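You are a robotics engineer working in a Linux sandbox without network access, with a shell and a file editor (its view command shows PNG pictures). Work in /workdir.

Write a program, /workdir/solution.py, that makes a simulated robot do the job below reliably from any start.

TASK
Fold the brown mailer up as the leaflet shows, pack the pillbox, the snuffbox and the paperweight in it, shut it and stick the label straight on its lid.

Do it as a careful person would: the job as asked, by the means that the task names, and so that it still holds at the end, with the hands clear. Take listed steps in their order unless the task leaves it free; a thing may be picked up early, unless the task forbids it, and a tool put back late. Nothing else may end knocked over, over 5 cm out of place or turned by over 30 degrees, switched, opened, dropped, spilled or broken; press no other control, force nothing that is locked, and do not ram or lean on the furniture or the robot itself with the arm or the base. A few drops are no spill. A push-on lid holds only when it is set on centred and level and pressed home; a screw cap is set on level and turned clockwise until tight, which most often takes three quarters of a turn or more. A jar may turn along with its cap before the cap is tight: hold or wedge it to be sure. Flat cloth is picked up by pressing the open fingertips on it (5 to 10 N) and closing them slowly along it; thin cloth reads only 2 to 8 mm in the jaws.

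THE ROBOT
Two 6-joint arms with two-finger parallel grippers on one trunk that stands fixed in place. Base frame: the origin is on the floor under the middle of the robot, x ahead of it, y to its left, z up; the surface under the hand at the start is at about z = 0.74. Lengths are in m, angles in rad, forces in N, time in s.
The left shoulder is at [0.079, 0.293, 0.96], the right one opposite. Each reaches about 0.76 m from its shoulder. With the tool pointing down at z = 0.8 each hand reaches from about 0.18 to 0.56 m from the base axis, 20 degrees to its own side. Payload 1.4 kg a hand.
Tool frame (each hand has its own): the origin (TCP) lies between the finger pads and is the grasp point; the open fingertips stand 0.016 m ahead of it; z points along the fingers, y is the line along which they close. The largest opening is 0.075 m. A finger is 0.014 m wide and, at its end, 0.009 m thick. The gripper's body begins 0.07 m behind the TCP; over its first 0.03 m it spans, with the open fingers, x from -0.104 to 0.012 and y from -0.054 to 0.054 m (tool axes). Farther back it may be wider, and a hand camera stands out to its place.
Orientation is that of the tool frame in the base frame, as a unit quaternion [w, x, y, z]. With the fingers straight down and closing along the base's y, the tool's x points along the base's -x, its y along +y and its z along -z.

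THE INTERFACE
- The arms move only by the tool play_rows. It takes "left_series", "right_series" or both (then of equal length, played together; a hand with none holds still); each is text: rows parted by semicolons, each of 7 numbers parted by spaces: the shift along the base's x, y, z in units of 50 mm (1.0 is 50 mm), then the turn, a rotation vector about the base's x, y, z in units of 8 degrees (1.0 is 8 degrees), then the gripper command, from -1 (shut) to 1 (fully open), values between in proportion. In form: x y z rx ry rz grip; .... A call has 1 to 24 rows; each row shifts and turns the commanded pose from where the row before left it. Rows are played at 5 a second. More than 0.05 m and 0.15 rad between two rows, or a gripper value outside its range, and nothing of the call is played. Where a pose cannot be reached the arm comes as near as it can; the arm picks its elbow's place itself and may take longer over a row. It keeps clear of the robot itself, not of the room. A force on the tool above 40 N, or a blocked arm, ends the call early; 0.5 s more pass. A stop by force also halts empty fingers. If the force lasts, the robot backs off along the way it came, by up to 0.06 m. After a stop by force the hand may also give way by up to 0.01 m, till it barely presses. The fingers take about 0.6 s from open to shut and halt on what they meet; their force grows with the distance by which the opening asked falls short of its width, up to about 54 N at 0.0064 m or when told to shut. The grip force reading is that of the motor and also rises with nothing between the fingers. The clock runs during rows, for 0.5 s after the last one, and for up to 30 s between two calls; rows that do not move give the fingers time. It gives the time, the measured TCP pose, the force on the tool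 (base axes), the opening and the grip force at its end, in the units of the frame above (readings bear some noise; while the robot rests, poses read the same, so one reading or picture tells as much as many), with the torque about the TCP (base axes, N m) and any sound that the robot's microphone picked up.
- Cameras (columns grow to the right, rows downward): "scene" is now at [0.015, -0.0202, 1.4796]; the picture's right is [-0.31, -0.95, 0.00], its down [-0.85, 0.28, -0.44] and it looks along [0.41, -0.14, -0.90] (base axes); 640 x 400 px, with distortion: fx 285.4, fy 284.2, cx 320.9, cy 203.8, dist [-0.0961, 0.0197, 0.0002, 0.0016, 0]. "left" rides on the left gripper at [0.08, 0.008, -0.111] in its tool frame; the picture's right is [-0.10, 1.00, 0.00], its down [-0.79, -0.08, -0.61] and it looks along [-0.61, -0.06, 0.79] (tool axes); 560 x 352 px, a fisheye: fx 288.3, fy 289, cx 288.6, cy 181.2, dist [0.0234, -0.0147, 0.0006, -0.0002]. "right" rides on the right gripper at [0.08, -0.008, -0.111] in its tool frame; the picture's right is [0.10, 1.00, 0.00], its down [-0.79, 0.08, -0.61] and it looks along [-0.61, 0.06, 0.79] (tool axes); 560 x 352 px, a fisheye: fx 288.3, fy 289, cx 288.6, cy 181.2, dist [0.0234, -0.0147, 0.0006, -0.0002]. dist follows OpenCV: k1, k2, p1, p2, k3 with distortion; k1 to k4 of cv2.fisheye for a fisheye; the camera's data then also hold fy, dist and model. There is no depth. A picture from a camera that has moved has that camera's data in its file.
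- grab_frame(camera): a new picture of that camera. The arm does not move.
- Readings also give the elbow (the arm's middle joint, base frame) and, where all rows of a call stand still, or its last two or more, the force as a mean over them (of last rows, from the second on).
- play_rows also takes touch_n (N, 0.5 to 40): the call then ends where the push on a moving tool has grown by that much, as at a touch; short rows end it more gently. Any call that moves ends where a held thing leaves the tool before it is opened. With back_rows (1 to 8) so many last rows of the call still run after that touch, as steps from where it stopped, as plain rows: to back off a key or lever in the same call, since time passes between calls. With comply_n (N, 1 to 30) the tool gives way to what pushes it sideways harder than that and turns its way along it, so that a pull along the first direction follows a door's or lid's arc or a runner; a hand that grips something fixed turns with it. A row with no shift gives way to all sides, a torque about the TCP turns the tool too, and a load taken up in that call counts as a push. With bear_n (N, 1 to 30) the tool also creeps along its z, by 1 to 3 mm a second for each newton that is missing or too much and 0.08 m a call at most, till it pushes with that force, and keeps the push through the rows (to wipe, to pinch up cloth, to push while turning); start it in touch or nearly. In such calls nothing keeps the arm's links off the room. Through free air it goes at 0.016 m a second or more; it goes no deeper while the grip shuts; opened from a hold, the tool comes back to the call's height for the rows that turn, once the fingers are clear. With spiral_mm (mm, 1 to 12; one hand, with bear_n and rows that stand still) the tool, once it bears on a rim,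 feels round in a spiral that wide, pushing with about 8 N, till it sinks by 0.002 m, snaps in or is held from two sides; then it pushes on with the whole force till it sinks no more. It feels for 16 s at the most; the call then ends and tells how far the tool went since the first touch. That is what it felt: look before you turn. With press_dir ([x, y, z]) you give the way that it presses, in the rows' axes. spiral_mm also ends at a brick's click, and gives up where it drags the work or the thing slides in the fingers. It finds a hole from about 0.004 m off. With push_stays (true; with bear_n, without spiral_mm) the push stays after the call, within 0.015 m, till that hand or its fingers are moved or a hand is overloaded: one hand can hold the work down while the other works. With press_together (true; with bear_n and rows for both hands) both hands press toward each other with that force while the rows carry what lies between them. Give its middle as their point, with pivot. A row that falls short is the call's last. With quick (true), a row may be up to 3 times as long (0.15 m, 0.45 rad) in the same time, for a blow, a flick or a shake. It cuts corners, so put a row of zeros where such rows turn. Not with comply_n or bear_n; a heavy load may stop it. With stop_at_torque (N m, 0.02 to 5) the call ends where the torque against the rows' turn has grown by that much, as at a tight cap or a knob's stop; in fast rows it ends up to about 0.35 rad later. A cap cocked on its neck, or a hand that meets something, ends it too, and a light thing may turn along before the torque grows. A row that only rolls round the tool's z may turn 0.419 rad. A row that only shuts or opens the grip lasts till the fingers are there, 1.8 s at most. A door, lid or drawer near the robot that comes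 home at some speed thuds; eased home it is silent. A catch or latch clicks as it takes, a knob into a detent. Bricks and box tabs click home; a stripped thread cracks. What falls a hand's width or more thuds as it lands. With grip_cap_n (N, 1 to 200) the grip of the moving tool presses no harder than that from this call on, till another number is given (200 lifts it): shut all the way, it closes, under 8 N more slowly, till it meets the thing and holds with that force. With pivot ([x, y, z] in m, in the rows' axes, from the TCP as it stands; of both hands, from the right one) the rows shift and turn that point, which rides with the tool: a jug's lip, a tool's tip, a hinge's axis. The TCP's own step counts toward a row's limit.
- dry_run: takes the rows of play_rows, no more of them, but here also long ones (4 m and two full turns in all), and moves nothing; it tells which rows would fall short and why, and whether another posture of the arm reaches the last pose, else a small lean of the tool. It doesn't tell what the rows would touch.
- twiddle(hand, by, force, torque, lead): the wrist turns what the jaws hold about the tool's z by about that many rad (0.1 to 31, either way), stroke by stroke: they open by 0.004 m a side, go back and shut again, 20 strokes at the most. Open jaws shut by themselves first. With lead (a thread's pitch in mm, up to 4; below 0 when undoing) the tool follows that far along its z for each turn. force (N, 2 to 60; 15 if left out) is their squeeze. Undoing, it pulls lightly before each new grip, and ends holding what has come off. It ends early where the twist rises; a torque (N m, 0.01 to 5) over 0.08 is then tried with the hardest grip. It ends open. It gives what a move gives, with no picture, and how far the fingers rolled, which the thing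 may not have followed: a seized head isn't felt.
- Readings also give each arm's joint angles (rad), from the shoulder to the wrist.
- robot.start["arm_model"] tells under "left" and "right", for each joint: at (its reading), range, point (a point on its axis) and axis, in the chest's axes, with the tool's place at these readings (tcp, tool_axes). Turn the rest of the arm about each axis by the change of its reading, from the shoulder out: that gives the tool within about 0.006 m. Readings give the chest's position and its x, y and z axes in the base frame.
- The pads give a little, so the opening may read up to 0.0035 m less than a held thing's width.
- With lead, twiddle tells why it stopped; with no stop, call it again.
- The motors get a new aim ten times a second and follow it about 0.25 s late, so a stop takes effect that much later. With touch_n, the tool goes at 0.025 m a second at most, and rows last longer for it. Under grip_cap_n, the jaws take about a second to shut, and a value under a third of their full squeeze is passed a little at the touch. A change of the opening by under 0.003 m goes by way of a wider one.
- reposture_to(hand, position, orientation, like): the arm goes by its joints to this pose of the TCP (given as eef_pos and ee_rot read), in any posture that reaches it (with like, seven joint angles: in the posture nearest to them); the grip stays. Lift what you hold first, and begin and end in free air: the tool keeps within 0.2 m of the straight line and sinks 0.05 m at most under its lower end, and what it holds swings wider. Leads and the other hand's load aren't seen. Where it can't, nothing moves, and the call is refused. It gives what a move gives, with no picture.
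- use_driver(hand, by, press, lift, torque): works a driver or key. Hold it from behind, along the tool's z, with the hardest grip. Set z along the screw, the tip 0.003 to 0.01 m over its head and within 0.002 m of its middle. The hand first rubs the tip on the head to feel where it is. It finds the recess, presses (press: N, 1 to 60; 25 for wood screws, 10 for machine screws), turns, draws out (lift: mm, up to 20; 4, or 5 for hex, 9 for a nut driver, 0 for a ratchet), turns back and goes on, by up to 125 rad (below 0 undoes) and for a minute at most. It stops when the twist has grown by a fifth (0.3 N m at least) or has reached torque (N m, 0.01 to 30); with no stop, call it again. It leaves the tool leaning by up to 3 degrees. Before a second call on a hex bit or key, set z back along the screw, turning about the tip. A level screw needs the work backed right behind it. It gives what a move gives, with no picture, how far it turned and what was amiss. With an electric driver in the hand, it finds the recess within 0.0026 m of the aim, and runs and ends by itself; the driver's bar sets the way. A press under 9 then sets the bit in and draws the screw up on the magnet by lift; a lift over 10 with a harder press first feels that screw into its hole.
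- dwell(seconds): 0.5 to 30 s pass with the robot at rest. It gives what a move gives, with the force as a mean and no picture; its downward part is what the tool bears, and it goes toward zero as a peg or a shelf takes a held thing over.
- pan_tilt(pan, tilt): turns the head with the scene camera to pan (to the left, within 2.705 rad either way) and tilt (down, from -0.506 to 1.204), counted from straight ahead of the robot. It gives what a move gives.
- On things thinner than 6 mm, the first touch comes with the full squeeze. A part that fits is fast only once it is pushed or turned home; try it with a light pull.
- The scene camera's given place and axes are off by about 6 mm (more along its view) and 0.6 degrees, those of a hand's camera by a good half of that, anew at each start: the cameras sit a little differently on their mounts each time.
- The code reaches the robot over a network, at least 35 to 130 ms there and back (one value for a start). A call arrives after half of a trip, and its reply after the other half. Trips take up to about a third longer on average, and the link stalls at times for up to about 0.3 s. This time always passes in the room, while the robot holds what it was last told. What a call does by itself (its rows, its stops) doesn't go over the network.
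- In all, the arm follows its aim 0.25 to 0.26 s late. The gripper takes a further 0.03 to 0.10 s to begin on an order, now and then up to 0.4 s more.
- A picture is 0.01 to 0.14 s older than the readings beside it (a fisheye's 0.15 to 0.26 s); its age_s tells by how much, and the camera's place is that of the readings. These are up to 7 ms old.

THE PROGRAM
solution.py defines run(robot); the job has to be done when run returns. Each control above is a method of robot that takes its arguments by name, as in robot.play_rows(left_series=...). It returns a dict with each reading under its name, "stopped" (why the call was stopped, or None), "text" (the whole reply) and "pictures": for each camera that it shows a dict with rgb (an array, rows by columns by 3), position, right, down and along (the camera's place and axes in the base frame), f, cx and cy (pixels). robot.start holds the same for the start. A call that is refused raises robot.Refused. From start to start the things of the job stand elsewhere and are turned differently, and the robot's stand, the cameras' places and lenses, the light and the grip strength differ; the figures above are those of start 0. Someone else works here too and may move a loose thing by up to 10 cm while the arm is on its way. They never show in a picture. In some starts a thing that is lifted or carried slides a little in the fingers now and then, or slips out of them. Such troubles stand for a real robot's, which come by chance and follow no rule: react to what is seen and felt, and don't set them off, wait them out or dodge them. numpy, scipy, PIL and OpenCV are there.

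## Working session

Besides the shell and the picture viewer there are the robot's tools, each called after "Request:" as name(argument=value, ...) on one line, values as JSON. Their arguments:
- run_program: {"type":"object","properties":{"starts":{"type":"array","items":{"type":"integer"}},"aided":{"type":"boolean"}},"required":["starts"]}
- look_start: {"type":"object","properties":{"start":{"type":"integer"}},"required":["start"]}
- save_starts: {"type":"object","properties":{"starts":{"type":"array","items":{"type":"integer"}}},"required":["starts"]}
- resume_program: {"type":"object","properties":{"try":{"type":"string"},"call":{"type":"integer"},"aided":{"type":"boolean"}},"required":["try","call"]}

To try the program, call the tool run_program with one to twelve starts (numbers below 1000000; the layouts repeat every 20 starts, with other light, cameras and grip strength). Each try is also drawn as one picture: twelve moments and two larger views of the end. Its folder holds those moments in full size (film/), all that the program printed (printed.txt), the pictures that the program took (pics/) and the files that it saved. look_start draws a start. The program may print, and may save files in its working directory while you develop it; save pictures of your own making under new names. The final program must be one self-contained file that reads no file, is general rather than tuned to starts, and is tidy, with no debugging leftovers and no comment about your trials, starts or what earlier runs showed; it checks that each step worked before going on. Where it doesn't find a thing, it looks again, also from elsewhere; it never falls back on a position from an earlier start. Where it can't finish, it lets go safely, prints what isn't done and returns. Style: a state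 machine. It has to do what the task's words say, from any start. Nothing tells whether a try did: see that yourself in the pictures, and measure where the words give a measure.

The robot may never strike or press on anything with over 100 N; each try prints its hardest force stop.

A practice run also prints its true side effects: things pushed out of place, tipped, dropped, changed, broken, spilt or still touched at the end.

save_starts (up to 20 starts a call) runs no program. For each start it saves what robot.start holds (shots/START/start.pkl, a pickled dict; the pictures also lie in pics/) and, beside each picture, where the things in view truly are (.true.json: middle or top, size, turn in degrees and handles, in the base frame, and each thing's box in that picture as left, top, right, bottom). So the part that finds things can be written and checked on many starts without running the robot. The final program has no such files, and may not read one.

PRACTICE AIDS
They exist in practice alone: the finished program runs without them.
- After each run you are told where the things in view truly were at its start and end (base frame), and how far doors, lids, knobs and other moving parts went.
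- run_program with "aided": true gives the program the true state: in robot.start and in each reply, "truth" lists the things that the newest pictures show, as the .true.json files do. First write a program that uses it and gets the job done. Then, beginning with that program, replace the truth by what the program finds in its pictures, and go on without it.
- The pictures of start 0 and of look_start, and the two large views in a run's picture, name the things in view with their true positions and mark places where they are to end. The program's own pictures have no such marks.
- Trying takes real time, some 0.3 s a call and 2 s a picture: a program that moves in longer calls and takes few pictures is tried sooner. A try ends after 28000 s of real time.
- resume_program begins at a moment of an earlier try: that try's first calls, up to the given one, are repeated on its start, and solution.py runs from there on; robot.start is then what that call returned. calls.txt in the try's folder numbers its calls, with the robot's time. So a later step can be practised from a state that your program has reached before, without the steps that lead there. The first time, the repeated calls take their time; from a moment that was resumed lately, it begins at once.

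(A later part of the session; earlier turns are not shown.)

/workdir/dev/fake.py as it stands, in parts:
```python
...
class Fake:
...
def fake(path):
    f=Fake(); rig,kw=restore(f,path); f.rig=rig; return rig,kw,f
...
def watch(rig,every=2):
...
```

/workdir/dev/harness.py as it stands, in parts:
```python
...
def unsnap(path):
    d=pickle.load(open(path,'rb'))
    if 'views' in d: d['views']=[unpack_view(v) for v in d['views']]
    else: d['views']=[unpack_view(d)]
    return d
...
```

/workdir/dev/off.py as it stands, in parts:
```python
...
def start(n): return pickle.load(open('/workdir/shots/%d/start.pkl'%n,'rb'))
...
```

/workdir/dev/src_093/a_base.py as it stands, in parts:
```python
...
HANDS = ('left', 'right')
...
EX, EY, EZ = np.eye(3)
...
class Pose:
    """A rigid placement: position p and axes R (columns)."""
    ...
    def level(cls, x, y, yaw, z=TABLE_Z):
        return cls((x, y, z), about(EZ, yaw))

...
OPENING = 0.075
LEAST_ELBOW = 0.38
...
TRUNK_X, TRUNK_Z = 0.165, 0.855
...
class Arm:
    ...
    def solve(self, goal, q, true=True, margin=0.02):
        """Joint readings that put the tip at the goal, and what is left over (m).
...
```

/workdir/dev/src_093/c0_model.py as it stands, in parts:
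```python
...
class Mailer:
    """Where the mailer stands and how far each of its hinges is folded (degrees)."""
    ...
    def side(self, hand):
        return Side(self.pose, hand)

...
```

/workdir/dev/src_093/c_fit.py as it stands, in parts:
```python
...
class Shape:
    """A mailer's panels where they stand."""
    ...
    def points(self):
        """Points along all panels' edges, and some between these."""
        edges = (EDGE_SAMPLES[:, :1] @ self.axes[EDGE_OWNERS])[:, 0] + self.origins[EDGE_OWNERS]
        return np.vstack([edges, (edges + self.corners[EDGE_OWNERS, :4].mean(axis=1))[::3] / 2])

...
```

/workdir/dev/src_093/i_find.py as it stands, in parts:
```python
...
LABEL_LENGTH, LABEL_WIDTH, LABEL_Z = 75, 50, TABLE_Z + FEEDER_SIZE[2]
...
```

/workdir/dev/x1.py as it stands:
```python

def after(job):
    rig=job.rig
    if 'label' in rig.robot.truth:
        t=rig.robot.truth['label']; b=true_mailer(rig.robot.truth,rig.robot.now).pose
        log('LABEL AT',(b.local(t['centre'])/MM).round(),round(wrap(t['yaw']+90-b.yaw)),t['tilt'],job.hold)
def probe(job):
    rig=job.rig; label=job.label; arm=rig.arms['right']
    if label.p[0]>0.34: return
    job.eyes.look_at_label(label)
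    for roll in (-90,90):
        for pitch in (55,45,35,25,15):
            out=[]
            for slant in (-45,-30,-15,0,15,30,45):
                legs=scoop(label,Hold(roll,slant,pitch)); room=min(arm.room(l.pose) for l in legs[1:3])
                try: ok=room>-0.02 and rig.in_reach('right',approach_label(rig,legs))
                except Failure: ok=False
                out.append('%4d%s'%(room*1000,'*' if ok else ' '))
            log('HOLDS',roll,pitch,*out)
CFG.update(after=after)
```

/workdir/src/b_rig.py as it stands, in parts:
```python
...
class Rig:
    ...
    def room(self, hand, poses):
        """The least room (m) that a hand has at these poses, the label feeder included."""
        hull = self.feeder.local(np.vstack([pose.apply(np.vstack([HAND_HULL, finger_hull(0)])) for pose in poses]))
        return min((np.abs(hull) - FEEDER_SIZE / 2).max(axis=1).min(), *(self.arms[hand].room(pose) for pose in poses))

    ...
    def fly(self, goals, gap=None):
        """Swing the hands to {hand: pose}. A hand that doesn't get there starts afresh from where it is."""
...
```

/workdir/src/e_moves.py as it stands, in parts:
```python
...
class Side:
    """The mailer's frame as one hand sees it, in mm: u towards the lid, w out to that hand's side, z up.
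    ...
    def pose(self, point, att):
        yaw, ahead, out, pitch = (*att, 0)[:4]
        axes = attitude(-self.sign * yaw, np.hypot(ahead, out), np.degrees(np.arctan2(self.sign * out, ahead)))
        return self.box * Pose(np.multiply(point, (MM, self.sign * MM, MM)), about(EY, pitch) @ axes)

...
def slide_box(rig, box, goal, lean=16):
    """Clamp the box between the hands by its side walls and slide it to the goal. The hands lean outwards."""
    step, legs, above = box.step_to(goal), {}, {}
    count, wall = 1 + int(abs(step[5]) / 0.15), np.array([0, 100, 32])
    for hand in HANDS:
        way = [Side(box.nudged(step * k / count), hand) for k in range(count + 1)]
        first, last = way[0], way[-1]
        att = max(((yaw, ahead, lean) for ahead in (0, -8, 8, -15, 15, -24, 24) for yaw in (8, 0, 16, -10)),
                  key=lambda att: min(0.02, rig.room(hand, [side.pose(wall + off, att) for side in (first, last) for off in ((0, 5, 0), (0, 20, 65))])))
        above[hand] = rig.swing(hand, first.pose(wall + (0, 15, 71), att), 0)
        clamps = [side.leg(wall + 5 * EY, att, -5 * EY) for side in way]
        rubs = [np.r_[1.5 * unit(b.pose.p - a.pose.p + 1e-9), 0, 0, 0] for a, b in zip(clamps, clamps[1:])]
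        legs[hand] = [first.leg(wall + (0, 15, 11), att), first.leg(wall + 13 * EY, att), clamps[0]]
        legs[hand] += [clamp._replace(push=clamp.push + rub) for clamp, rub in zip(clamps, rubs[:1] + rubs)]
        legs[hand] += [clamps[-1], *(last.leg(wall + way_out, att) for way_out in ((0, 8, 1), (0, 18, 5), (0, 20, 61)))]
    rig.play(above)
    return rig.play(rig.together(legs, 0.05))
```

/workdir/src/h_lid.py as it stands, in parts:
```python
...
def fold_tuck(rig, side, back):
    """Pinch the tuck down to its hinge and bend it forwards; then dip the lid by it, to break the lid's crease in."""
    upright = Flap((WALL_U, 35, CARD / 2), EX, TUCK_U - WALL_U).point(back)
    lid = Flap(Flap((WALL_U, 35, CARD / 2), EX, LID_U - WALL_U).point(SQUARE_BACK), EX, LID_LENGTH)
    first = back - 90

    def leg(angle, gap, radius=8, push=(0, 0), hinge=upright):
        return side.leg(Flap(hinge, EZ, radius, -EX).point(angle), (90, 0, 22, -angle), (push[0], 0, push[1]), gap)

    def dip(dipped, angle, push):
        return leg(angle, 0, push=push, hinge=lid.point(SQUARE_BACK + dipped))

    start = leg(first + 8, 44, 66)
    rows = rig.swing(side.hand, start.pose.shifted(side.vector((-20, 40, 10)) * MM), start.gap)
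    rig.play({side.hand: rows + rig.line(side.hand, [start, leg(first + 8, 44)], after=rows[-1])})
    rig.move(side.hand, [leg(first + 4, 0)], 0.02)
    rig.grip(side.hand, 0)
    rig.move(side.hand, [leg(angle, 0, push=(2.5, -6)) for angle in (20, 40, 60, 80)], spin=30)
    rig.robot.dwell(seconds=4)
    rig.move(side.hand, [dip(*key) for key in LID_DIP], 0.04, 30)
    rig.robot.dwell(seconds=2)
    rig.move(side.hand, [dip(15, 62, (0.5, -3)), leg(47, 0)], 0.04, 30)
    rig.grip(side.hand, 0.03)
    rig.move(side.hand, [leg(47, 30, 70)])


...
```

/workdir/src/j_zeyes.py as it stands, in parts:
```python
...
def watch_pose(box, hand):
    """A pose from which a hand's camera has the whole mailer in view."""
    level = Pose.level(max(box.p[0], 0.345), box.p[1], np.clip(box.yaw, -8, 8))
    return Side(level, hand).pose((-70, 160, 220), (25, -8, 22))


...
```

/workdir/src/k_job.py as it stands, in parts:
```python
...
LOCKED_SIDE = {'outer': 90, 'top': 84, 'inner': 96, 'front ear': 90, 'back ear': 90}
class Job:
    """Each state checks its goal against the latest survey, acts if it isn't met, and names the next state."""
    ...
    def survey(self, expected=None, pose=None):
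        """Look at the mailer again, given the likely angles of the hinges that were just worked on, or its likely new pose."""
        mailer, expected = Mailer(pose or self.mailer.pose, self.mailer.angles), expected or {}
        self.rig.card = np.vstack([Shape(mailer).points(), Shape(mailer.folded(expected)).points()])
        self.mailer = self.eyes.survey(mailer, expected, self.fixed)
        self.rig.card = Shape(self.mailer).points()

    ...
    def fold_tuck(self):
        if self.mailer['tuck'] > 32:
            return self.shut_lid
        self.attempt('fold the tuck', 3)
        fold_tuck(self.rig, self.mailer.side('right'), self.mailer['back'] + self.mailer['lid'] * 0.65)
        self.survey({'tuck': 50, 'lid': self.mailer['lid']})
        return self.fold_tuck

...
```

```bash
cd /workdir; cat > /tmp/t5.py <<'E'
exec(open('/workdir/dev/fake.py').read())
exec(open('/workdir/dev/src_093/e_moves.py').read())
d=unsnap(sorted(glob.glob('/workdir/runs/093_start134/snap_*survey.pkl'))[-1])
for h in HANDS: print(h,np.degrees(d['hands'][h][3]).round())
for p in sorted(glob.glob('/workdir/runs/093_start134/snap_*survey.pkl'))[-6:]:
    d=unsnap(p); print(p[-16:],np.degrees(d['hands']['right'][3]).round())
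d=unsnap(sorted(glob.glob('/workdir/runs/093_start132/snap_*survey.pkl'))[-3]); print(np.degrees(d['hands']['right'][3]).round())
E
python3 /tmp/t5.py; grep -n "LABEL\|LET GO" runs/093_start134/log.txt | head; tail -32 runs/093_start134/log.txt | cut -c1-170 | sed -E 's/ +/ /g'
```

```text
left [ 13.  -1. 107.  58.  71. -11.]
right [ 21.   2. 104.  57.  70.   0.]
_0426_survey.pkl [20.  6. 99. 60. 69. -4.]
_0439_survey.pkl [19.  7. 99. 60. 69. -5.]
_0463_survey.pkl [19.  6. 99. 59. 70. -4.]
_0476_survey.pkl [ 21.   3. 104.  57.  70.   0.]
_0489_survey.pkl [ 21.   3. 104.  58.  71.   0.]
_0502_survey.pkl [ 21.   2. 104.  57.  70.   0.]
[ 21.   5. 101.  58.  69.  -7.]
43:  LABEL label (323.3 -269.3 -26.1) err [-11. -14.] -1
437:LET GO ip(legs, pair))
458:LET GO ip(legs, pair))
479:LET GO ip(legs, pair))
 483 let_go:9 r[ -1 128 140] d[ 1 -2 2] g12 | F=90 B=91 lid=92 tuck=88 Lw=89 Rw=89 | (400.5 23.6 -0.3)
 484 fly:3 l[-160 388 230] d[2 0 0] g12 r[-146 412 230] d[1 0 0] g12 | F=90 B=91 lid=92 tuck=88 Lw=89 Rw=89 | (400.5 23.5 -0.3)
 485 fly:3 l[-69 159 221] d[-1 1 -1] g74 r[-70 159 220] d[0 1 0] g74 | F=90 B=91 lid=92 tuck=88 Lw=89 Rw=89 | (400.5 23.6 -0.3)
 487 look:2 l[-69 160 221] d[-1 0 -1] g74 | F=90 B=91 lid=92 tuck=88 Lw=89 Rw=89 | (400.5 23.6 -0.3)
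 SEEN q371 0.5s F=88 B=91 lid=91 tuck=85 (391.7 9.5 -1.0) err(-9 -14 -0.6) 
 GAPE -1
== turn_box from call 476 t=935 real=1484: F=90 B=91 lid=92 tuck=88 LFe=89 LBe=89 Lw=89 Lo=90 Lt=81 Li=98 RFe=89 RBe=89 Rw=89 Ro=90 Rt=82 Ri=97 | (400.5 23.6 -0.3)
 490 slide_box:15 l[ 0 114 103] d[0 1 0] g0 r[ 1 116 103] d[-1 -1 0] g0 | F=90 B=91 lid=92 tuck=88 Lw=89 Rw=89 | (400.5 23.6 -0.3)
LET GO ip(legs, pair))
 File "solution.py", line 446, in <genexpr>
 count = max(len(self.line(hand, [leg], speed, after=rows[hand][-1])) for hand, leg in zip(legs, pair))
 ~~~~~~~~~^^^^^^^^^^^^^^^^^^^^^^^^^^^^^^^^^^^^^^^^^^
 File "solution.py", line 437, in line
 raise OutOfReach(f'the {hand} hand cannot reach {goal.p.round(3)}')
<run_path>.OutOfReach: the right hand cannot reach [ 0.5 -0.1 0.8]

 491 let_go:4 l[ 0 114 103] d[0 1 0] g0 | F=90 B=91 lid=92 tuck=88 Lw=89 Rw=89 | (400.5 23.6 -0.3)
 492 let_go:8 l[ 0 114 103] d[0 1 0] g12 | F=90 B=91 lid=92 tuck=88 Lw=89 Rw=89 | (400.5 23.6 -0.3)
 493 let_go:9 l[ 0 128 141] d[ 0 -2 1] g12 | F=90 B=91 lid=92 tuck=88 Lw=89 Rw=89 | (400.5 23.6 -0.3)
 494 let_go:4 r[ 0 115 103] d[0 0 0] g0 | F=90 B=91 lid=92 tuck=88 Lw=89 Rw=89 | (400.5 23.6 -0.3)
 495 let_go:8 r[ 0 115 103] d[0 0 0] g12 | F=90 B=91 lid=92 tuck=88 Lw=89 Rw=89 | (400.5 23.6 -0.3)
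 496 let_go:9 r[ 0 126 140] d[0 0 1] g12 | F=90 B=91 lid=92 tuck=88 Lw=89 Rw=89 | (400.5 23.6 -0.3)
 497 fly:3 l[-159 388 231] d[ 0 0 -1] g12 r[-147 413 230] d[ 2 -1 0] g12 | F=90 B=91 lid=92 tuck=88 Lw=89 Rw=89 | (400.5 23.5 -0.3)
 498 fly:3 l[-69 160 220] d[-1 0 0] g75 r[-71 159 219] d[1 1 1] g75 | F=90 B=91 lid=92 tuck=88 Lw=89 Rw=89 | (400.5 23.6 -0.3)
 500 look:2 l[-69 159 220] d[-1 1 0] g75 | F=90 B=91 lid=92 tuck=88 Lw=89 Rw=89 | (400.5 23.6 -0.3)
 SEEN q372 0.6s F=88 B=91 lid=91 tuck=85 (391.6 9.5 -0.9) err(-9 -14 -0.6) 
 GAPE -1
== turn_box from call 489 t=951 real=1505: F=90 B=91 lid=92 tuck=88 LFe=89 LBe=89 Lw=89 Lo=90 Lt=81 Li=98 RFe=89 RBe=89 Rw=89 Ro=90 Rt=82 Ri=97 | (400.5 23.6 -0.3)
 503 slide_box:15 l[ 1 116 103] d[-1 -1 0] g0 r[ 0 114 102] d[0 1 1] g0 | F=90 B=91 lid=92 tuck=88 Lw=89 Rw=89 | (400.5 23.6 -0.3)
FAILURE could not go on: the right hand cannot reach 
spent {'play_rows': (355, 967), 'pan_tilt': (3, 5), 'grab_frame': (126, 280), 'dwell': (17, 136), 'reposture_to': (2, 2)}
repeats {'slide the mailer into place': 2, 'roll in the right wall': 5, 'nudges': 2, 'rolls': 2, 'roll in the left wall': 3, 'pack the pillbox': 2, 'turn the box for the 
```

```bash
cd /workdir; cat > /tmp/t5.py <<'E'
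exec(open('/workdir/dev/fake.py').read())
exec(open('/workdir/dev/src_093/e_moves.py').read())
f=Fake(); f.start=start(14); job=Job(f); rig=f.rig=job.rig
rig.feeder=Pose.level(.3233,-.2693,-26.1,LABEL_Z)*Pose((0.0453,0,-0.0375))
box=Pose.level(.3917,.0095,-1); goal=Pose.level(.415,0,30); wall=np.array([0,100,32])
for att in ((yaw, ahead, 16) for ahead in (0, -8, 8, -15, 15) for yaw in (8, 0, 16)):
    P=[Side(b,'right').pose(wall+15*EY,att) for b in (box,goal)]
    print(att,'%.4f'%rig.room('right',P),[np.degrees(rig.arms['right'].solve(p,rig.arms['right'].home)[0]).round() for p in P])
print(LEAST_ELBOW,TRUNK_X,TRUNK_Z)
E
python3 /tmp/t5.py; grep -n "fit\b\|calib" runs/093_start134/log.txt | head -5
```

```text
(8, 0, 16) 0.0405 [array([ 22.,  39., 100.,  35.,  75.,  16.]), array([ 21.,  66.,  48.,  69.,  74., -17.])]
(0, 0, 16) 0.0394 [array([ 21.,  38., 100.,  35.,  75.,  23.]), array([ 21.,  67.,  46.,  69.,  74., -10.])]
(16, 0, 16) 0.0421 [array([23., 38., 99., 35., 75.,  9.]), array([ 22.,  65.,  49.,  68.,  74., -24.])]
(8, -8, 16) 0.0371 [array([ 23.,  32., 110.,  23.,  79.,  18.]), array([ 21.,  55.,  68.,  51.,  73., -16.])]
(0, -8, 16) 0.0395 [array([ 22.,  32., 110.,  23.,  78.,  25.]), array([20., 55., 67., 51., 73., -9.])]
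(16, -8, 16) 0.0344 [array([ 24.,  32., 109.,  23.,  79.,  11.]), array([ 21.,  54.,  69.,  51.,  73., -24.])]
(8, 8, 16) -0.0256 [array([21., 46., 89., 47., 72., 13.]), array([ 21.,  79.,  22.,  87.,  73., -20.])]
(0, 8, 16) -0.0397 [array([20., 45., 89., 47., 72., 21.]), array([ 20.,  79.,  22.,  87.,  73., -13.])]
(16, 8, 16) -0.0103 [array([21., 46., 88., 47., 72.,  6.]), array([ 22.,  79.,  22.,  87.,  75., -26.])]
(8, -15, 16) 0.0283 [array([ 25.,  28., 118.,  13.,  82.,  19.]), array([ 20.,  48.,  82.,  38.,  72., -16.])]
(0, -15, 16) 0.0320 [array([ 24.,  28., 119.,  13.,  82.,  26.]), array([20., 48., 81., 38., 72., -8.])]
(16, -15, 16) 0.0264 [array([ 26.,  28., 118.,  13.,  82.,  12.]), array([ 21.,  47.,  83.,  37.,  72., -23.])]
(8, 15, 16) -0.0343 [array([20., 53., 78., 58., 70., 11.]), array([ 22.,  79.,  22.,  87.,  75., -19.])]
(0, 15, 16) -0.0466 [array([19., 52., 79., 58., 70., 19.]), array([ 21.,  79.,  22.,  87.,  74., -12.])]
(16, 15, 16) -0.0226 [array([21., 52., 77., 58., 70.,  4.]), array([ 23.,  79.,  22.,  87.,  75., -25.])]
0.38 0.165 0.855
4:    4 calibrate_hand:12  l[101  38 145] d[2 3 0] g75 |  | (207.8 90.1 -0.0)
6:    7 calibrate_hand:12  l[126 112  97] d[-1  0  0] g75 |  | (207.9 89.9 0.0)
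8:   10 calibrate_hand:12  l[148  84 136] d[ 0 -1  0] g75 |  | (207.8 90.1 -0.0)
10:   13 calibrate_hand:12  l[91 63 83] d[0 1 0] g75 |  | (207.9 90.0 0.0)
12:   16 calibrate_hand:12  l[123  91  86] d[0 0 0] g75 |  | (207.9 89.9 0.0)
```

```bash
cd /workdir; sed -i 's/key=lambda att: min(0.02, rig.room(hand, \[side.pose(wall + off/key=lambda att: min(0.03, rig.room(hand, [side.pose(wall + off/' src/e_moves.py; cat > /tmp/t6.py <<'E'
exec(open('/workdir/dev/fake.py').read())
for (x,y,yaw) in [(.392,0,0),(.38,0,5),(.38,-.02,-5),(.405,.05,3),(.38,.05,-5)]:
    f=Fake(); f.start=start(0); job=Job(f); rig=f.rig=job.rig
    A={'front':90,'back':86,'lid':1,'tuck':0}|{h+' '+k:v for h in HANDS for k,v in (LOCKED_SIDE|{'wing':87}).items()}
    box=Pose.level(x,y,yaw); m=Mailer(box,A); rig.card=Shape(m).points(); rig.fly({h:watch_pose(box,h) for h in HANDS},OPENING)
    print(x,y,yaw); watch(rig); fold_tuck(rig,m.side('right'),87)
E
python3 /tmp/t6.py
```

```text
0.392 0 0
fold_tuck<<module> 
move<fold_tuck   
grip<fold_tuck   
move<fold_tuck   
move<fold_tuck   r.lim 10(j4@9/10) r.block 20(link@9/10)
move<fold_tuck   
grip<fold_tuck   
move<fold_tuck   
0.38 0 5
fold_tuck<<module> 
move<fold_tuck   
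grip<fold_tuck   
move<fold_tuck   
move<fold_tuck   r.lim 8(j4@9/10) r.block 17(motor@9/10)
move<fold_tuck   
grip<fold_tuck   
move<fold_tuck   
0.38 -0.02 -5
fold_tuck<<module> 
move<fold_tuck   
grip<fold_tuck   
move<fold_tuck   
move<fold_tuck   r.lim 9(j4@9/10) r.block 11(link@9/10)
move<fold_tuck   r.block 19(link@0/9)
grip<fold_tuck   
move<fold_tuck   
0.405 0.05 3
fold_tuck<<module> r.lim 6(j4@12/17)
move<fold_tuck   
grip<fold_tuck   
move<fold_tuck   
move<fold_tuck   
move<fold_tuck   
grip<fold_tuck   
move<fold_tuck   
0.38 0.05 -5
fold_tuck<<module> 
move<fold_tuck   
grip<fold_tuck   
move<fold_tuck   
move<fold_tuck   r.block 11(link@9/10)
move<fold_tuck   r.block 19(link@0/9)
grip<fold_tuck   
move<fold_tuck   
```

```bash
cd /workdir; sed -i 's/^LID_DIP = .*/LID_DIP = [(8, 80, (1, -7)), (18, 78, (0, -7)), (28, 75, (0, -6))]/' src/h_lid.py; sed -i 's/dip(15, 62, (0.5, -3))/dip(15, 61, (0.5, -3))/' src/h_lid.py; timeout 500 python3 dev/dry.py 9 2>&1 | tail -32 | cut -c1-170; python3 dev/build.py dev/harness.py dev/x1.py
```

```text
  pick snuffbox [359. 376. 740.] Grasp(yaw=-74.0, lean=30, width=0.034)
  pick paperweight [433. 281. 740.] Grasp(yaw=-15, lean=30, width=0.038)
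  pick pillbox [632. 274. 740.] Grasp(yaw=-15, lean=30, width=0.04)
    detour raise_back_wall fly right 15 17
    detour fold_ears press_over right 11 13
fold_sides/hold_down:6                 l.card -2(link)
fold_sides/leave_floor:2               l.card -2(link)
    detour fold_sides fly right 6 8
  pick pillbox [545.  457.5 740. ] Grasp(yaw=-15, lean=35, width=0.04)
  pick paperweight [395.  457.5 740. ] Grasp(yaw=-15, lean=35, width=0.038)
  pick snuffbox [470.  457.5 740. ] Grasp(yaw=-15.0, lean=29, width=0.034)
    detour fold_tuck fly right 15 17
stick_label/hold_down:6                l.card -3(tip/lid)
layout 9 middle 0.132 Hold(roll=90, slant=0, pitch=55) []
```

Request:
run_program(starts=[120,122,123,128,129,134,124,126,127,130,135,136], aided=true)

```text
start 120: the program ran to its end; ended at 348 s after 200 calls; force stops 1, the hardest at 40 N; side effects: none; picture: runs/094_start120/film.png
truly, at the start (base frame, m): brown mailer middle [0.33, -0.073, 0.741], turned -83.0 degrees; pillbox middle [0.241, 0.11, 0.751], turned -53.0 degrees; brown mailer inside top [0.333, -0.073, 0.743], turned -83.0 degrees; snuffbox middle [0.573, 0.23, 0.751], turned 42.0 degrees; paperweight middle [0.346, 0.192, 0.751], turned 153.0 degrees; label middle [0.425, -0.435, 0.815], turned -109.0 degrees; brown mailer left wall top middle [0.311, 0.083, 0.741], turned to -0.0 degrees (shut 90.0, open 0.0); brown mailer left inner wall middle [0.308, 0.113, 0.742], turned to 0.0 degrees (shut 90.0, open 0.0); brown mailer left outer wall middle [0.315, 0.052, 0.741], turned to -0.0 degrees (shut 90.0, open 0.0); brown mailer left front ear middle [0.239, 0.035, 0.742], turned to 0.0 degrees (shut 90.0, open 0.0); brown mailer left back ear middle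 [0.393, 0.052, 0.741], turned to 0.0 degrees (shut 90.0, open 0.0); brown mailer right front ear middle [0.266, -0.199, 0.741], turned to -0.0 degrees (shut 90.0, open 0.0); brown mailer right outer wall middle [0.344, -0.198, 0.741], turned to -0.0 degrees (shut 90.0, open 0.0); brown mailer front wall middle [0.251, -0.082, 0.742], turned to 0.0 degrees (shut 90.0, open 0.0); brown mailer right wall top middle [0.348, -0.229, 0.741], turned to -0.0 degrees (shut 90.0, open 0.0); brown mailer right back ear middle [0.42, -0.181, 0.741], turned to 0.0 degrees (shut 90.0, open 0.0)
truly, at the end (base frame, m): brown mailer middle [0.217, 0.027, 0.742], turned -112.0 degrees; pillbox middle [0.551, 0.33, 0.751], turned -151.0 degrees; brown mailer inside top [0.221, 0.026, 0.743], turned -112.0 degrees; snuffbox middle [0.466, 0.326, 0.751], turned 76.0 degrees; paperweight middle [0.387, 0.325, 0.751], turned 168.0 degrees; label middle [0.425, -0.435, 0.815], turned -109.0 degrees; brown mailer right lid wing middle [0.285, -0.116, 0.813], turned to 11.7 degrees (shut 90.0, open 0.0); brown mailer tuck flap middle [0.356, -0.03, 0.878], turned to -1.4 degrees (shut 90.0, open 0.0); brown mailer lid middle [0.329, -0.019, 0.811], turned to 42.1 degrees (shut 90.0, open 0.0); brown mailer left lid wing middle [0.37, 0.08, 0.811], turned to 0.4 degrees (shut 90.0, open 0.0); brown mailer right back ear middle [0.242, -0.11, 0.752], turned to 0.2 degrees (shut 90.0, open 0.0); brown mailer left inner wall middle [0.288, 0.2, 0.741], turned to 0.2 degrees (shut 90.0, open 0.0); brown mailer left wall top middle [0.277, 0.172, 0.742], turned to -0.2 degrees (shut 90.0, open 0.0); brown mailer left outer wall middle [0.265, 0.144, 0.742], turned to -0.0 degrees (shut 90.0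, open 0.0); brown mailer left back ear middle [0.331, 0.107, 0.753], turned to 0.7 degrees (shut 90.0, open 0.0); brown mailer right outer wall middle [0.169, -0.089, 0.742], turned to 0.1 degrees (shut 90.0, open 0.0)
truly, parts that move: brown mailer left wall top turns from 90 (shut) to 0 (open) degrees: -0 at the start, -0.3 to 0.1 on the way, -0.2 at the end; brown mailer left inner wall turns from 90 (shut) to 0 (open) degrees: 0 at the start, 0 to 0.4 on the way, 0.2 at the end; brown mailer left outer wall turns from 90 (shut) to 0 (open) degrees: -0 at the start, -0.1 to 0.8 on the way, -0 at the end; brown mailer left front ear turns from 90 (shut) to 0 (open) degrees: 0 at the start, 0 to 1.4 on the way, 1.3 at the end; brown mailer left back ear turns from 90 (shut) to 0 (open) degrees: 0 at the start, -0.2 to 0.7 on the way, 0.7 at the end; brown mailer right front ear turns from 90 (shut) to 0 (open) degrees: -0 at the start, -0 to 0.1 on the way, 0.1 at the end; brown mailer right outer wall turns from 90 (shut) to 0 (open) degrees: -0 at the start, -0 to 0.1 on the way, 0.1 at the end; brown mailer front wall turns from 90 (shut) to 0 (open) degrees: 0 at the start, -0.2 to 0.3 on the way, -0.1 at the end
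FAILURE raise_back_wall could not raise the back wall
end t=347 cpu=51 B=25 lid=42 tuck=-1 LFe=1 Rw=12 | (217.0 27.2 -22.4)

start 122: the program ran to its end; ended at 935 s after 459 calls; force stops 2, the hardest at 40 N; side effects: parcel box lid is still touched; parcel box flap is still touched; picture: runs/094_start122/film.png
truly, at the start (base frame, m): brown mailer middle [0.262, -0.159, 0.741], turned -86.0 degrees; pillbox middle [0.466, 0.242, 0.751], turned 96.0 degrees; brown mailer inside top [0.266, -0.158, 0.743], turned -86.0 degrees; snuffbox middle [0.224, 0.207, 0.751], turned 72.0 degrees; paperweight middle [0.438, 0.104, 0.751], turned -84.0 degrees; label middle [0.438, -0.447, 0.815], turned -83.0 degrees; brown mailer left inner wall middle [0.25, 0.028, 0.741], turned to -0.0 degrees (shut 90.0, open 0.0); brown mailer left wall top middle [0.252, -0.002, 0.741], turned to -0.0 degrees (shut 90.0, open 0.0); brown mailer left back ear middle [0.332, -0.037, 0.741], turned to 0.0 degrees (shut 90.0, open 0.0); brown mailer left outer wall middle [0.254, -0.033, 0.741], turned to -0.0 degrees (shut 90.0, open 0.0); brown mailer left lid wing middle [0.412, -0.042, 0.741], turned to 0.0 degrees (shut 90.0, open 0.0); brown mailer back wall middle [0.341, -0.154, 0.741], turned to -0.0 degrees (shut 90.0, open 0.0); brown mailer left front ear middle [0.177, -0.047, 0.741], turned to -0.0 degrees (shut 90.0, open 0.0); brown mailer front wall middle [0.184, -0.164, 0.741], turned to 0.0 degrees (shut 90.0, open 0.0); brown mailer lid middle [0.419, -0.149, 0.741], turned to -0.0 degrees (shut 90.0, open 0.0); brown mailer right back ear middle [0.347, -0.271, 0.741], turned to 0.0 degrees (shut 90.0, open 0.0)
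truly, at the end (base frame, m): brown mailer middle [0.421, -0.003, 0.741], turned -84.0 degrees; snuffbox middle [0.411, -0.005, 0.754], turned 91.0 degrees; label middle [0.438, -0.447, 0.815], turned -83.0 degrees; brown mailer tuck flap middle [0.361, -0.009, 0.834], turned to 47.5 degrees (shut 90.0, open 0.0); brown mailer lid middle [0.427, -0.002, 0.819], turned to 61.3 degrees (shut 90.0, open 0.0); brown mailer right lid wing middle [0.426, -0.09, 0.802], turned to 88.1 degrees (shut 90.0, open 0.0); brown mailer front wall middle [0.37, -0.008, 0.769], turned to 88.9 degrees (shut 90.0, open 0.0); brown mailer right wall top middle [0.431, -0.097, 0.797], turned to 81.3 degrees (shut 90.0, open 0.0); brown mailer right front ear middle [0.401, -0.1, 0.768], turned to 89.4 degrees (shut 90.0, open 0.0); brown mailer right inner wall middle [0.43, -0.094, 0.771], turned to 97.8 degrees (shut 90.0, open 0.0); brown mailer right outer wall middle [0.431, -0.101, 0.769], turned to 89.5 degrees (shut 90.0, open 0.0); brown mailer back wall middle [0.472, 0.002, 0.769], turned to 91.4 degrees (shut 90.0, open 0.0); brown mailer left lid wing middle [0.409, 0.084, 0.802], turned to 88.1 degrees (shut 90.0, open 0.0); brown mailer left wall top middle [0.412, 0.092, 0.797], turned to 82.2 degrees (shut 90.0, open 0.0); brown mailer left inner wall middle [0.412, 0.088, 0.771], turned to 97.0 degrees (shut 90.0, open 0.0); brown mailer left outer wall middle [0.412, 0.095, 0.769], turned to 89.5 degrees (shut 90.0, open 0.0)
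truly, parts that move: brown mailer left inner wall turns from 90 (shut) to 0 (open) degrees: -0 at the start, -0 to 111.1 on the way, 97 at the end; brown mailer left wall top turns from 90 (shut) to 0 (open) degrees: -0 at the start, -0.8 to 99.5 on the way, 82.2 at the end; brown mailer left back ear turns from 90 (shut) to 0 (open) degrees: 0 at the start, -50.5 to 152.3 on the way, 89.4 at the end; brown mailer left outer wall turns from 90 (shut) to 0 (open) degrees: -0 at the start, -0 to 90.6 on the way, 89.5 at the end; brown mailer left lid wing turns from 90 (shut) to 0 (open) degrees: 0 at the start, 0 to 144.6 on the way, 88.1 at the end; brown mailer back wall turns from 90 (shut) to 0 (open) degrees: -0 at the start, -0 to 152.4 on the way, 91.4 at the end; brown mailer left front ear turns from 90 (shut) to 0 (open) degrees: -0 at the start, -25.8 to 154.5 on the way, 89.4 at the end; brown mailer front wall turns from 90 (shut) to 0 (open) degrees: 0 at the start, 0 to 147.5 on the way, 88.9 at the end
^^^^^^^^^^^^^^^^^^^^^^^^^^^^^^^^^^^^^^^^^^^^^^^^
    hands={h:(rig.tip(h).p,rig.tip(h).R,rig.opening(h),rig.joints(h)) for h in HANDS},**kw),open('snap_%04d_%s.pkl'%(rig.robot.n,tag),'wb'))
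    ^^^^^^^^^^^^^^^^^^^^^^^^^^^^^^^^^^^^^^^^^^^^^^^^^^^^^^^^^^^^^^^^^^^^^^^^^^^^^^^^^^^^^^^^^^^^^^^^^^^^^^^^^^^^^^^^^^^^^^^^^^^^^^^^^^^^^^^^
AttributeError: Can't get local object 'lower_lid.<locals>.<lambda>'

end t=934 cpu=87 F=89 B=91 lid=61 tuck=48 Lw=88 Rw=88 | (421.3 -2.9 5.7)

start 123: the program ran to its end; ended at 894 s after 451 calls; force stops 2, the hardest at 40 N; side effects: parcel box lid is still touched; parcel box flap is still touched; picture: runs/094_start123/film.png
truly, at the start (base frame, m): brown mailer middle [0.41, -0.106, 0.741], turned -65.0 degrees; pillbox middle [0.456, 0.249, 0.751], turned -122.0 degrees; brown mailer inside top [0.414, -0.104, 0.743], turned -65.0 degrees; snuffbox middle [0.718, 0.213, 0.751], turned 43.0 degrees; paperweight middle [0.605, 0.156, 0.751], turned -146.0 degrees; label middle [0.408, -0.481, 0.815], turned -69.0 degrees; brown mailer front wall middle [0.338, -0.139, 0.741], turned to 0.0 degrees (shut 90.0, open 0.0); brown mailer right front ear middle [0.388, -0.245, 0.741], turned to -0.0 degrees (shut 90.0, open 0.0); brown mailer right outer wall middle [0.463, -0.221, 0.741], turned to -0.0 degrees (shut 90.0, open 0.0); brown mailer right wall top middle [0.475, -0.249, 0.741], turned to -0.0 degrees (shut 90.0, open 0.0); brown mailer right inner wall middle [0.488, -0.276, 0.741], turned to 0.0 degrees (shut 90.0, open 0.0); brown mailer left front ear middle [0.291, -0.032, 0.741], turned to -0.0 degrees (shut 90.0, open 0.0); brown mailer back wall middle [0.482, -0.073, 0.741], turned to -0.0 degrees (shut 90.0, open 0.0); brown mailer right back ear middle [0.53, -0.18, 0.741], turned to 0.0 degrees (shut 90.0, open 0.0); brown mailer left outer wall middle [0.357,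 0.008, 0.741], turned to -0.0 degrees (shut 90.0, open 0.0); brown mailer left wall top middle [0.345, 0.037, 0.741], turned to -0.0 degrees (shut 90.0, open 0.0)
truly, at the end (base frame, m): brown mailer middle [0.408, 0.001, 0.741], turned -88.0 degrees; pillbox middle [0.42, -0.062, 0.754], turned -117.0 degrees; brown mailer inside top [0.412, 0.001, 0.743], turned -88.0 degrees; snuffbox middle [0.397, -0.002, 0.754], turned 91.0 degrees; paperweight middle [0.41, 0.058, 0.754], turned -115.0 degrees; label middle [0.408, -0.481, 0.815], turned -69.0 degrees; brown mailer lid middle [0.438, 0.002, 0.842], turned to 24.2 degrees (shut 90.0, open 0.0); brown mailer tuck flap middle [0.395, 0.001, 0.896], turned to 43.3 degrees (shut 90.0, open 0.0); brown mailer right lid wing middle [0.422, -0.087, 0.834], turned to 85.7 degrees (shut 90.0, open 0.0); brown mailer right wall top middle [0.411, -0.094, 0.797], turned to 85.3 degrees (shut 90.0, open 0.0); brown mailer back wall middle [0.459, 0.003, 0.769], turned to 90.5 degrees (shut 90.0, open 0.0); brown mailer front wall middle [0.355, 0.0, 0.769], turned to 88.4 degrees (shut 90.0, open 0.0); brown mailer left lid wing middle [0.417, 0.09, 0.834], turned to 85.7 degrees (shut 90.0, open 0.0); brown mailer right inner wall middle [0.411, -0.09, 0.77], turned to 93.9 degrees (shut 90.0, open 0.0); brown mailer right outer wall middle [0.411, -0.097, 0.769], turned to 89.5 degrees (shut 90.0, open 0.0); brown mailer right front ear middle [0.381, -0.095, 0.768], turned to 89.4 degrees (shut 90.0, open 0.0)
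truly, parts that move: brown mailer front wall turns from 90 (shut) to 0 (open) degrees: 0 at the start, 0 to 146.6 on the way, 88.4 at the end; brown mailer right front ear turns from 90 (shut) to 0 (open) degrees: -0 at the start, -23.5 to 149.3 on the way, 89.4 at the end; brown mailer right outer wall turns from 90 (shut) to 0 (open) degrees: -0 at the start, -0 to 90.6 on the way, 89.5 at the end; brown mailer right wall top turns from 90 (shut) to 0 (open) degrees: -0 at the start, -0.4 to 99.4 on the way, 85.3 at the end; brown mailer right inner wall turns from 90 (shut) to 0 (open) degrees: 0 at the start, 0 to 111.7 on the way, 93.9 at the end; brown mailer left front ear turns from 90 (shut) to 0 (open) degrees: -0 at the start, -23.5 to 153.1 on the way, 89.4 at the end; brown mailer back wall turns from 90 (shut) to 0 (open) degrees: -0 at the start, -0 to 152.6 on the way, 90.5 at the end; brown mailer right back ear turns from 90 (shut) to 0 (open) degrees: 0 at the start, -50.6 to 151.8 on the way, 89.4 at the end
^^^^^^^^^^^^^^^^^^^^^^^^^^^^^^^^^^^^^^^^^^^^^^^^
    hands={h:(rig.tip(h).p,rig.tip(h).R,rig.opening(h),rig.joints(h)) for h in HANDS},**kw),open('snap_%04d_%s.pkl'%(rig.robot.n,tag),'wb'))
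    ^^^^^^^^^^^^^^^^^^^^^^^^^^^^^^^^^^^^^^^^^^^^^^^^^^^^^^^^^^^^^^^^^^^^^^^^^^^^^^^^^^^^^^^^^^^^^^^^^^^^^^^^^^^^^^^^^^^^^^^^^^^^^^^^^^^^^^^^
AttributeError: Can't get local object 'lower_lid.<locals>.<lambda>'

end t=893 cpu=92 F=88 B=90 lid=24 tuck=43 Lw=86 Rw=86 | (407.7 1.4 2.0)

start 128: the program ran to its end; ended at 976 s after 472 calls; force stops 1, the hardest at 40 N; side effects: parcel box lid is still touched; parcel box flap is still touched; picture: runs/094_start128/film.png
truly, at the start (base frame, m): brown mailer middle [0.278, -0.121, 0.741], turned -88.0 degrees; pillbox middle [0.503, 0.223, 0.751], turned 82.0 degrees; brown mailer inside top [0.282, -0.121, 0.743], turned -88.0 degrees; snuffbox middle [0.347, 0.216, 0.751], turned 85.0 degrees; paperweight middle [0.428, 0.123, 0.751], turned 178.0 degrees; label middle [0.48, -0.33, 0.815], turned -111.0 degrees; brown mailer back wall middle [0.357, -0.119, 0.741], turned to -0.0 degrees (shut 90.0, open 0.0); brown mailer front wall middle [0.199, -0.123, 0.741], turned to -0.0 degrees (shut 90.0, open 0.0); brown mailer right back ear middle [0.359, -0.236, 0.741], turned to 0.0 degrees (shut 90.0, open 0.0); brown mailer right outer wall middle [0.282, -0.247, 0.741], turned to -0.0 degrees (shut 90.0, open 0.0); brown mailer lid middle [0.435, -0.117, 0.741], turned to -0.0 degrees (shut 90.0, open 0.0); brown mailer left back ear middle [0.353, -0.002, 0.741], turned to 0.0 degrees (shut 90.0, open 0.0); brown mailer left outer wall middle [0.275, 0.005, 0.741], turned to -0.0 degrees (shut 90.0, open 0.0); brown mailer right front ear middle [0.204, -0.24, 0.741], turned to -0.0 degrees (shut 90.0, open 0.0); brown mailer right wall top middle [0.282, -0.278, 0.741], turned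 to 0.0 degrees (shut 90.0, open 0.0); brown mailer left front ear middle [0.197, -0.006, 0.741], turned to -0.0 degrees (shut 90.0, open 0.0)
truly, at the end (base frame, m): brown mailer middle [0.401, 0.003, 0.741], turned -89.0 degrees; pillbox middle [0.411, -0.057, 0.754], turned 102.0 degrees; snuffbox middle [0.387, -0.001, 0.754], turned 91.0 degrees; paperweight middle [0.4, 0.059, 0.754], turned -152.0 degrees; label middle [0.48, -0.33, 0.815], turned -111.0 degrees; brown mailer tuck flap middle [0.37, 0.002, 0.847], turned to 106.5 degrees (shut 90.0, open 0.0); brown mailer lid middle [0.416, 0.003, 0.832], turned to 42.9 degrees (shut 90.0, open 0.0); brown mailer right lid wing middle [0.403, -0.085, 0.819], turned to 87.4 degrees (shut 90.0, open 0.0); brown mailer front wall middle [0.349, 0.002, 0.769], turned to 89.2 degrees (shut 90.0, open 0.0); brown mailer right wall top middle [0.402, -0.092, 0.797], turned to 81.5 degrees (shut 90.0, open 0.0); brown mailer left lid wing middle [0.4, 0.091, 0.819], turned to 87.4 degrees (shut 90.0, open 0.0); brown mailer back wall middle [0.452, 0.004, 0.769], turned to 91.4 degrees (shut 90.0, open 0.0); brown mailer right inner wall middle [0.402, -0.089, 0.771], turned to 97.7 degrees (shut 90.0, open 0.0); brown mailer right front ear middle [0.373, -0.093, 0.768], turned to 89.4 degrees (shut 90.0, open 0.0); brown mailer right outer wall middle [0.402, -0.096, 0.769], turned to 89.5 degrees (shut 90.0, open 0.0); brown mailer left wall top middle [0.4, 0.098, 0.797], turned to 82.8 degrees (shut 90.0, open 0.0)
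truly, parts that move: brown mailer back wall turns from 90 (shut) to 0 (open) degrees: -0 at the start, -0 to 150.8 on the way, 91.4 at the end; brown mailer front wall turns from 90 (shut) to 0 (open) degrees: -0 at the start, -0 to 146.9 on the way, 89.2 at the end; brown mailer right back ear turns from 90 (shut) to 0 (open) degrees: 0 at the start, -44 to 145 on the way, 89.4 at the end; brown mailer right outer wall turns from 90 (shut) to 0 (open) degrees: -0 at the start, -0 to 90.5 on the way, 89.5 at the end; brown mailer lid turns from 90 (shut) to 0 (open) degrees: -0 at the start, -1.9 to 42.9 on the way, 42.9 at the end; brown mailer left back ear turns from 90 (shut) to 0 (open) degrees: 0 at the start, -45.7 to 146.6 on the way, 89.4 at the end; brown mailer left outer wall turns from 90 (shut) to 0 (open) degrees: -0 at the start, -0.1 to 90.7 on the way, 89.5 at the end; brown mailer right front ear turns from 90 (shut) to 0 (open) degrees: -0 at the start, -24.2 to 144.2 on the way, 89.4 at the end
^^^^^^^^^^^^^^^^^^^^^^^^^^^^^^^^^^^^^^^^^^^^^^^^
    hands={h:(rig.tip(h).p,rig.tip(h).R,rig.opening(h),rig.joints(h)) for h in HANDS},**kw),open('snap_%04d_%s.pkl'%(rig.robot.n,tag),'wb'))
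    ^^^^^^^^^^^^^^^^^^^^^^^^^^^^^^^^^^^^^^^^^^^^^^^^^^^^^^^^^^^^^^^^^^^^^^^^^^^^^^^^^^^^^^^^^^^^^^^^^^^^^^^^^^^^^^^^^^^^^^^^^^^^^^^^^^^^^^^^
AttributeError: Can't get local object 'lower_lid.<locals>.<lambda>'

end t=975 cpu=90 F=89 B=91 lid=43 tuck=107 Lw=87 Rw=87 | (401.0 2.9 0.7)

start 129: the program ran to its end; ended at 924 s after 456 calls; force stops 1, the hardest at 40 N; side effects: parcel box lid is still touched; parcel box flap is still touched; picture: runs/094_start129/film.png
truly, at the start (base frame, m): brown mailer middle [0.344, 0.06, 0.741], turned -75.0 degrees; pillbox middle [0.632, 0.274, 0.751], turned 78.0 degrees; brown mailer inside top [0.348, 0.061, 0.743], turned -75.0 degrees; snuffbox middle [0.359, 0.376, 0.751], turned 16.0 degrees; paperweight middle [0.433, 0.281, 0.751], turned -127.0 degrees; label middle [0.403, -0.24, 0.815], turned -123.0 degrees; brown mailer left inner wall middle [0.296, 0.241, 0.741], turned to -0.0 degrees (shut 90.0, open 0.0); brown mailer left wall top middle [0.304, 0.212, 0.741], turned to -0.0 degrees (shut 90.0, open 0.0); brown mailer left outer wall middle [0.312, 0.182, 0.741], turned to -0.0 degrees (shut 90.0, open 0.0); brown mailer left back ear middle [0.389, 0.193, 0.741], turned to 0.0 degrees (shut 90.0, open 0.0); brown mailer left front ear middle [0.239, 0.154, 0.741], turned to -0.0 degrees (shut 90.0, open 0.0); label feeder middle [0.442, -0.264, 0.777], turned -123.0 degrees; brown mailer left lid wing middle [0.469, 0.203, 0.741], turned to 0.0 degrees (shut 90.0, open 0.0); brown mailer back wall middle [0.421, 0.08, 0.741], turned to -0.0 degrees (shut 90.0, open 0.0); brown mailer front wall middle [0.268, 0.04, 0.741], turned to 0.0 degrees (shut 90.0, open 0.0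); brown mailer lid middle [0.495, 0.1, 0.741], turned to -0.0 degrees (shut 90.0, open 0.0)
truly, at the end (base frame, m): brown mailer middle [0.395, 0.042, 0.741], turned -91.0 degrees; pillbox middle [0.401, -0.02, 0.754], turned 82.0 degrees; brown mailer inside top [0.399, 0.042, 0.743], turned -91.0 degrees; snuffbox middle [0.379, 0.043, 0.754], turned 91.0 degrees; paperweight middle [0.399, 0.106, 0.754], turned -110.0 degrees; label middle [0.403, -0.24, 0.815], turned -123.0 degrees; brown mailer lid middle [0.423, 0.042, 0.841], turned to 25.6 degrees (shut 90.0, open 0.0); brown mailer tuck flap middle [0.377, 0.042, 0.892], turned to 46.5 degrees (shut 90.0, open 0.0); brown mailer right lid wing middle [0.404, -0.047, 0.833], turned to 82.4 degrees (shut 90.0, open 0.0); brown mailer right wall top middle [0.394, -0.053, 0.797], turned to 85.0 degrees (shut 90.0, open 0.0); brown mailer back wall middle [0.446, 0.042, 0.769], turned to 91.4 degrees (shut 90.0, open 0.0); brown mailer front wall middle [0.343, 0.043, 0.769], turned to 88.4 degrees (shut 90.0, open 0.0); brown mailer right inner wall middle [0.395, -0.049, 0.77], turned to 94.2 degrees (shut 90.0, open 0.0); brown mailer right outer wall middle [0.394, -0.056, 0.769], turned to 89.5 degrees (shut 90.0, open 0.0); brown mailer left lid wing middle [0.406, 0.131, 0.832], turned to 85.9 degrees (shut 90.0, open 0.0); brown mailer right front ear middle [0.365, -0.053, 0.768], turned to 89.4 degrees (shut 90.0, open 0.0)
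truly, parts that move: brown mailer left inner wall turns from 90 (shut) to 0 (open) degrees: -0 at the start, -0.1 to 108.9 on the way, 96.9 at the end; brown mailer left wall top turns from 90 (shut) to 0 (open) degrees: -0 at the start, -0.9 to 99 on the way, 82.6 at the end; brown mailer left outer wall turns from 90 (shut) to 0 (open) degrees: -0 at the start, -0.1 to 90.6 on the way, 89.5 at the end; brown mailer left back ear turns from 90 (shut) to 0 (open) degrees: 0 at the start, -45.1 to 152 on the way, 89.4 at the end; brown mailer left front ear turns from 90 (shut) to 0 (open) degrees: -0 at the start, -23.3 to 161.5 on the way, 89.4 at the end; brown mailer left lid wing turns from 90 (shut) to 0 (open) degrees: 0 at the start, 0 to 144.4 on the way, 85.9 at the end; brown mailer back wall turns from 90 (shut) to 0 (open) degrees: -0 at the start, -0 to 150.7 on the way, 91.4 at the end; brown mailer front wall turns from 90 (shut) to 0 (open) degrees: 0 at the start, 0 to 146.6 on the way, 88.4 at the end
^^^^^^^^^^^^^^^^^^^^^^^^^^^^^^^^^^^^^^^^^^^^^^^^
    hands={h:(rig.tip(h).p,rig.tip(h).R,rig.opening(h),rig.joints(h)) for h in HANDS},**kw),open('snap_%04d_%s.pkl'%(rig.robot.n,tag),'wb'))
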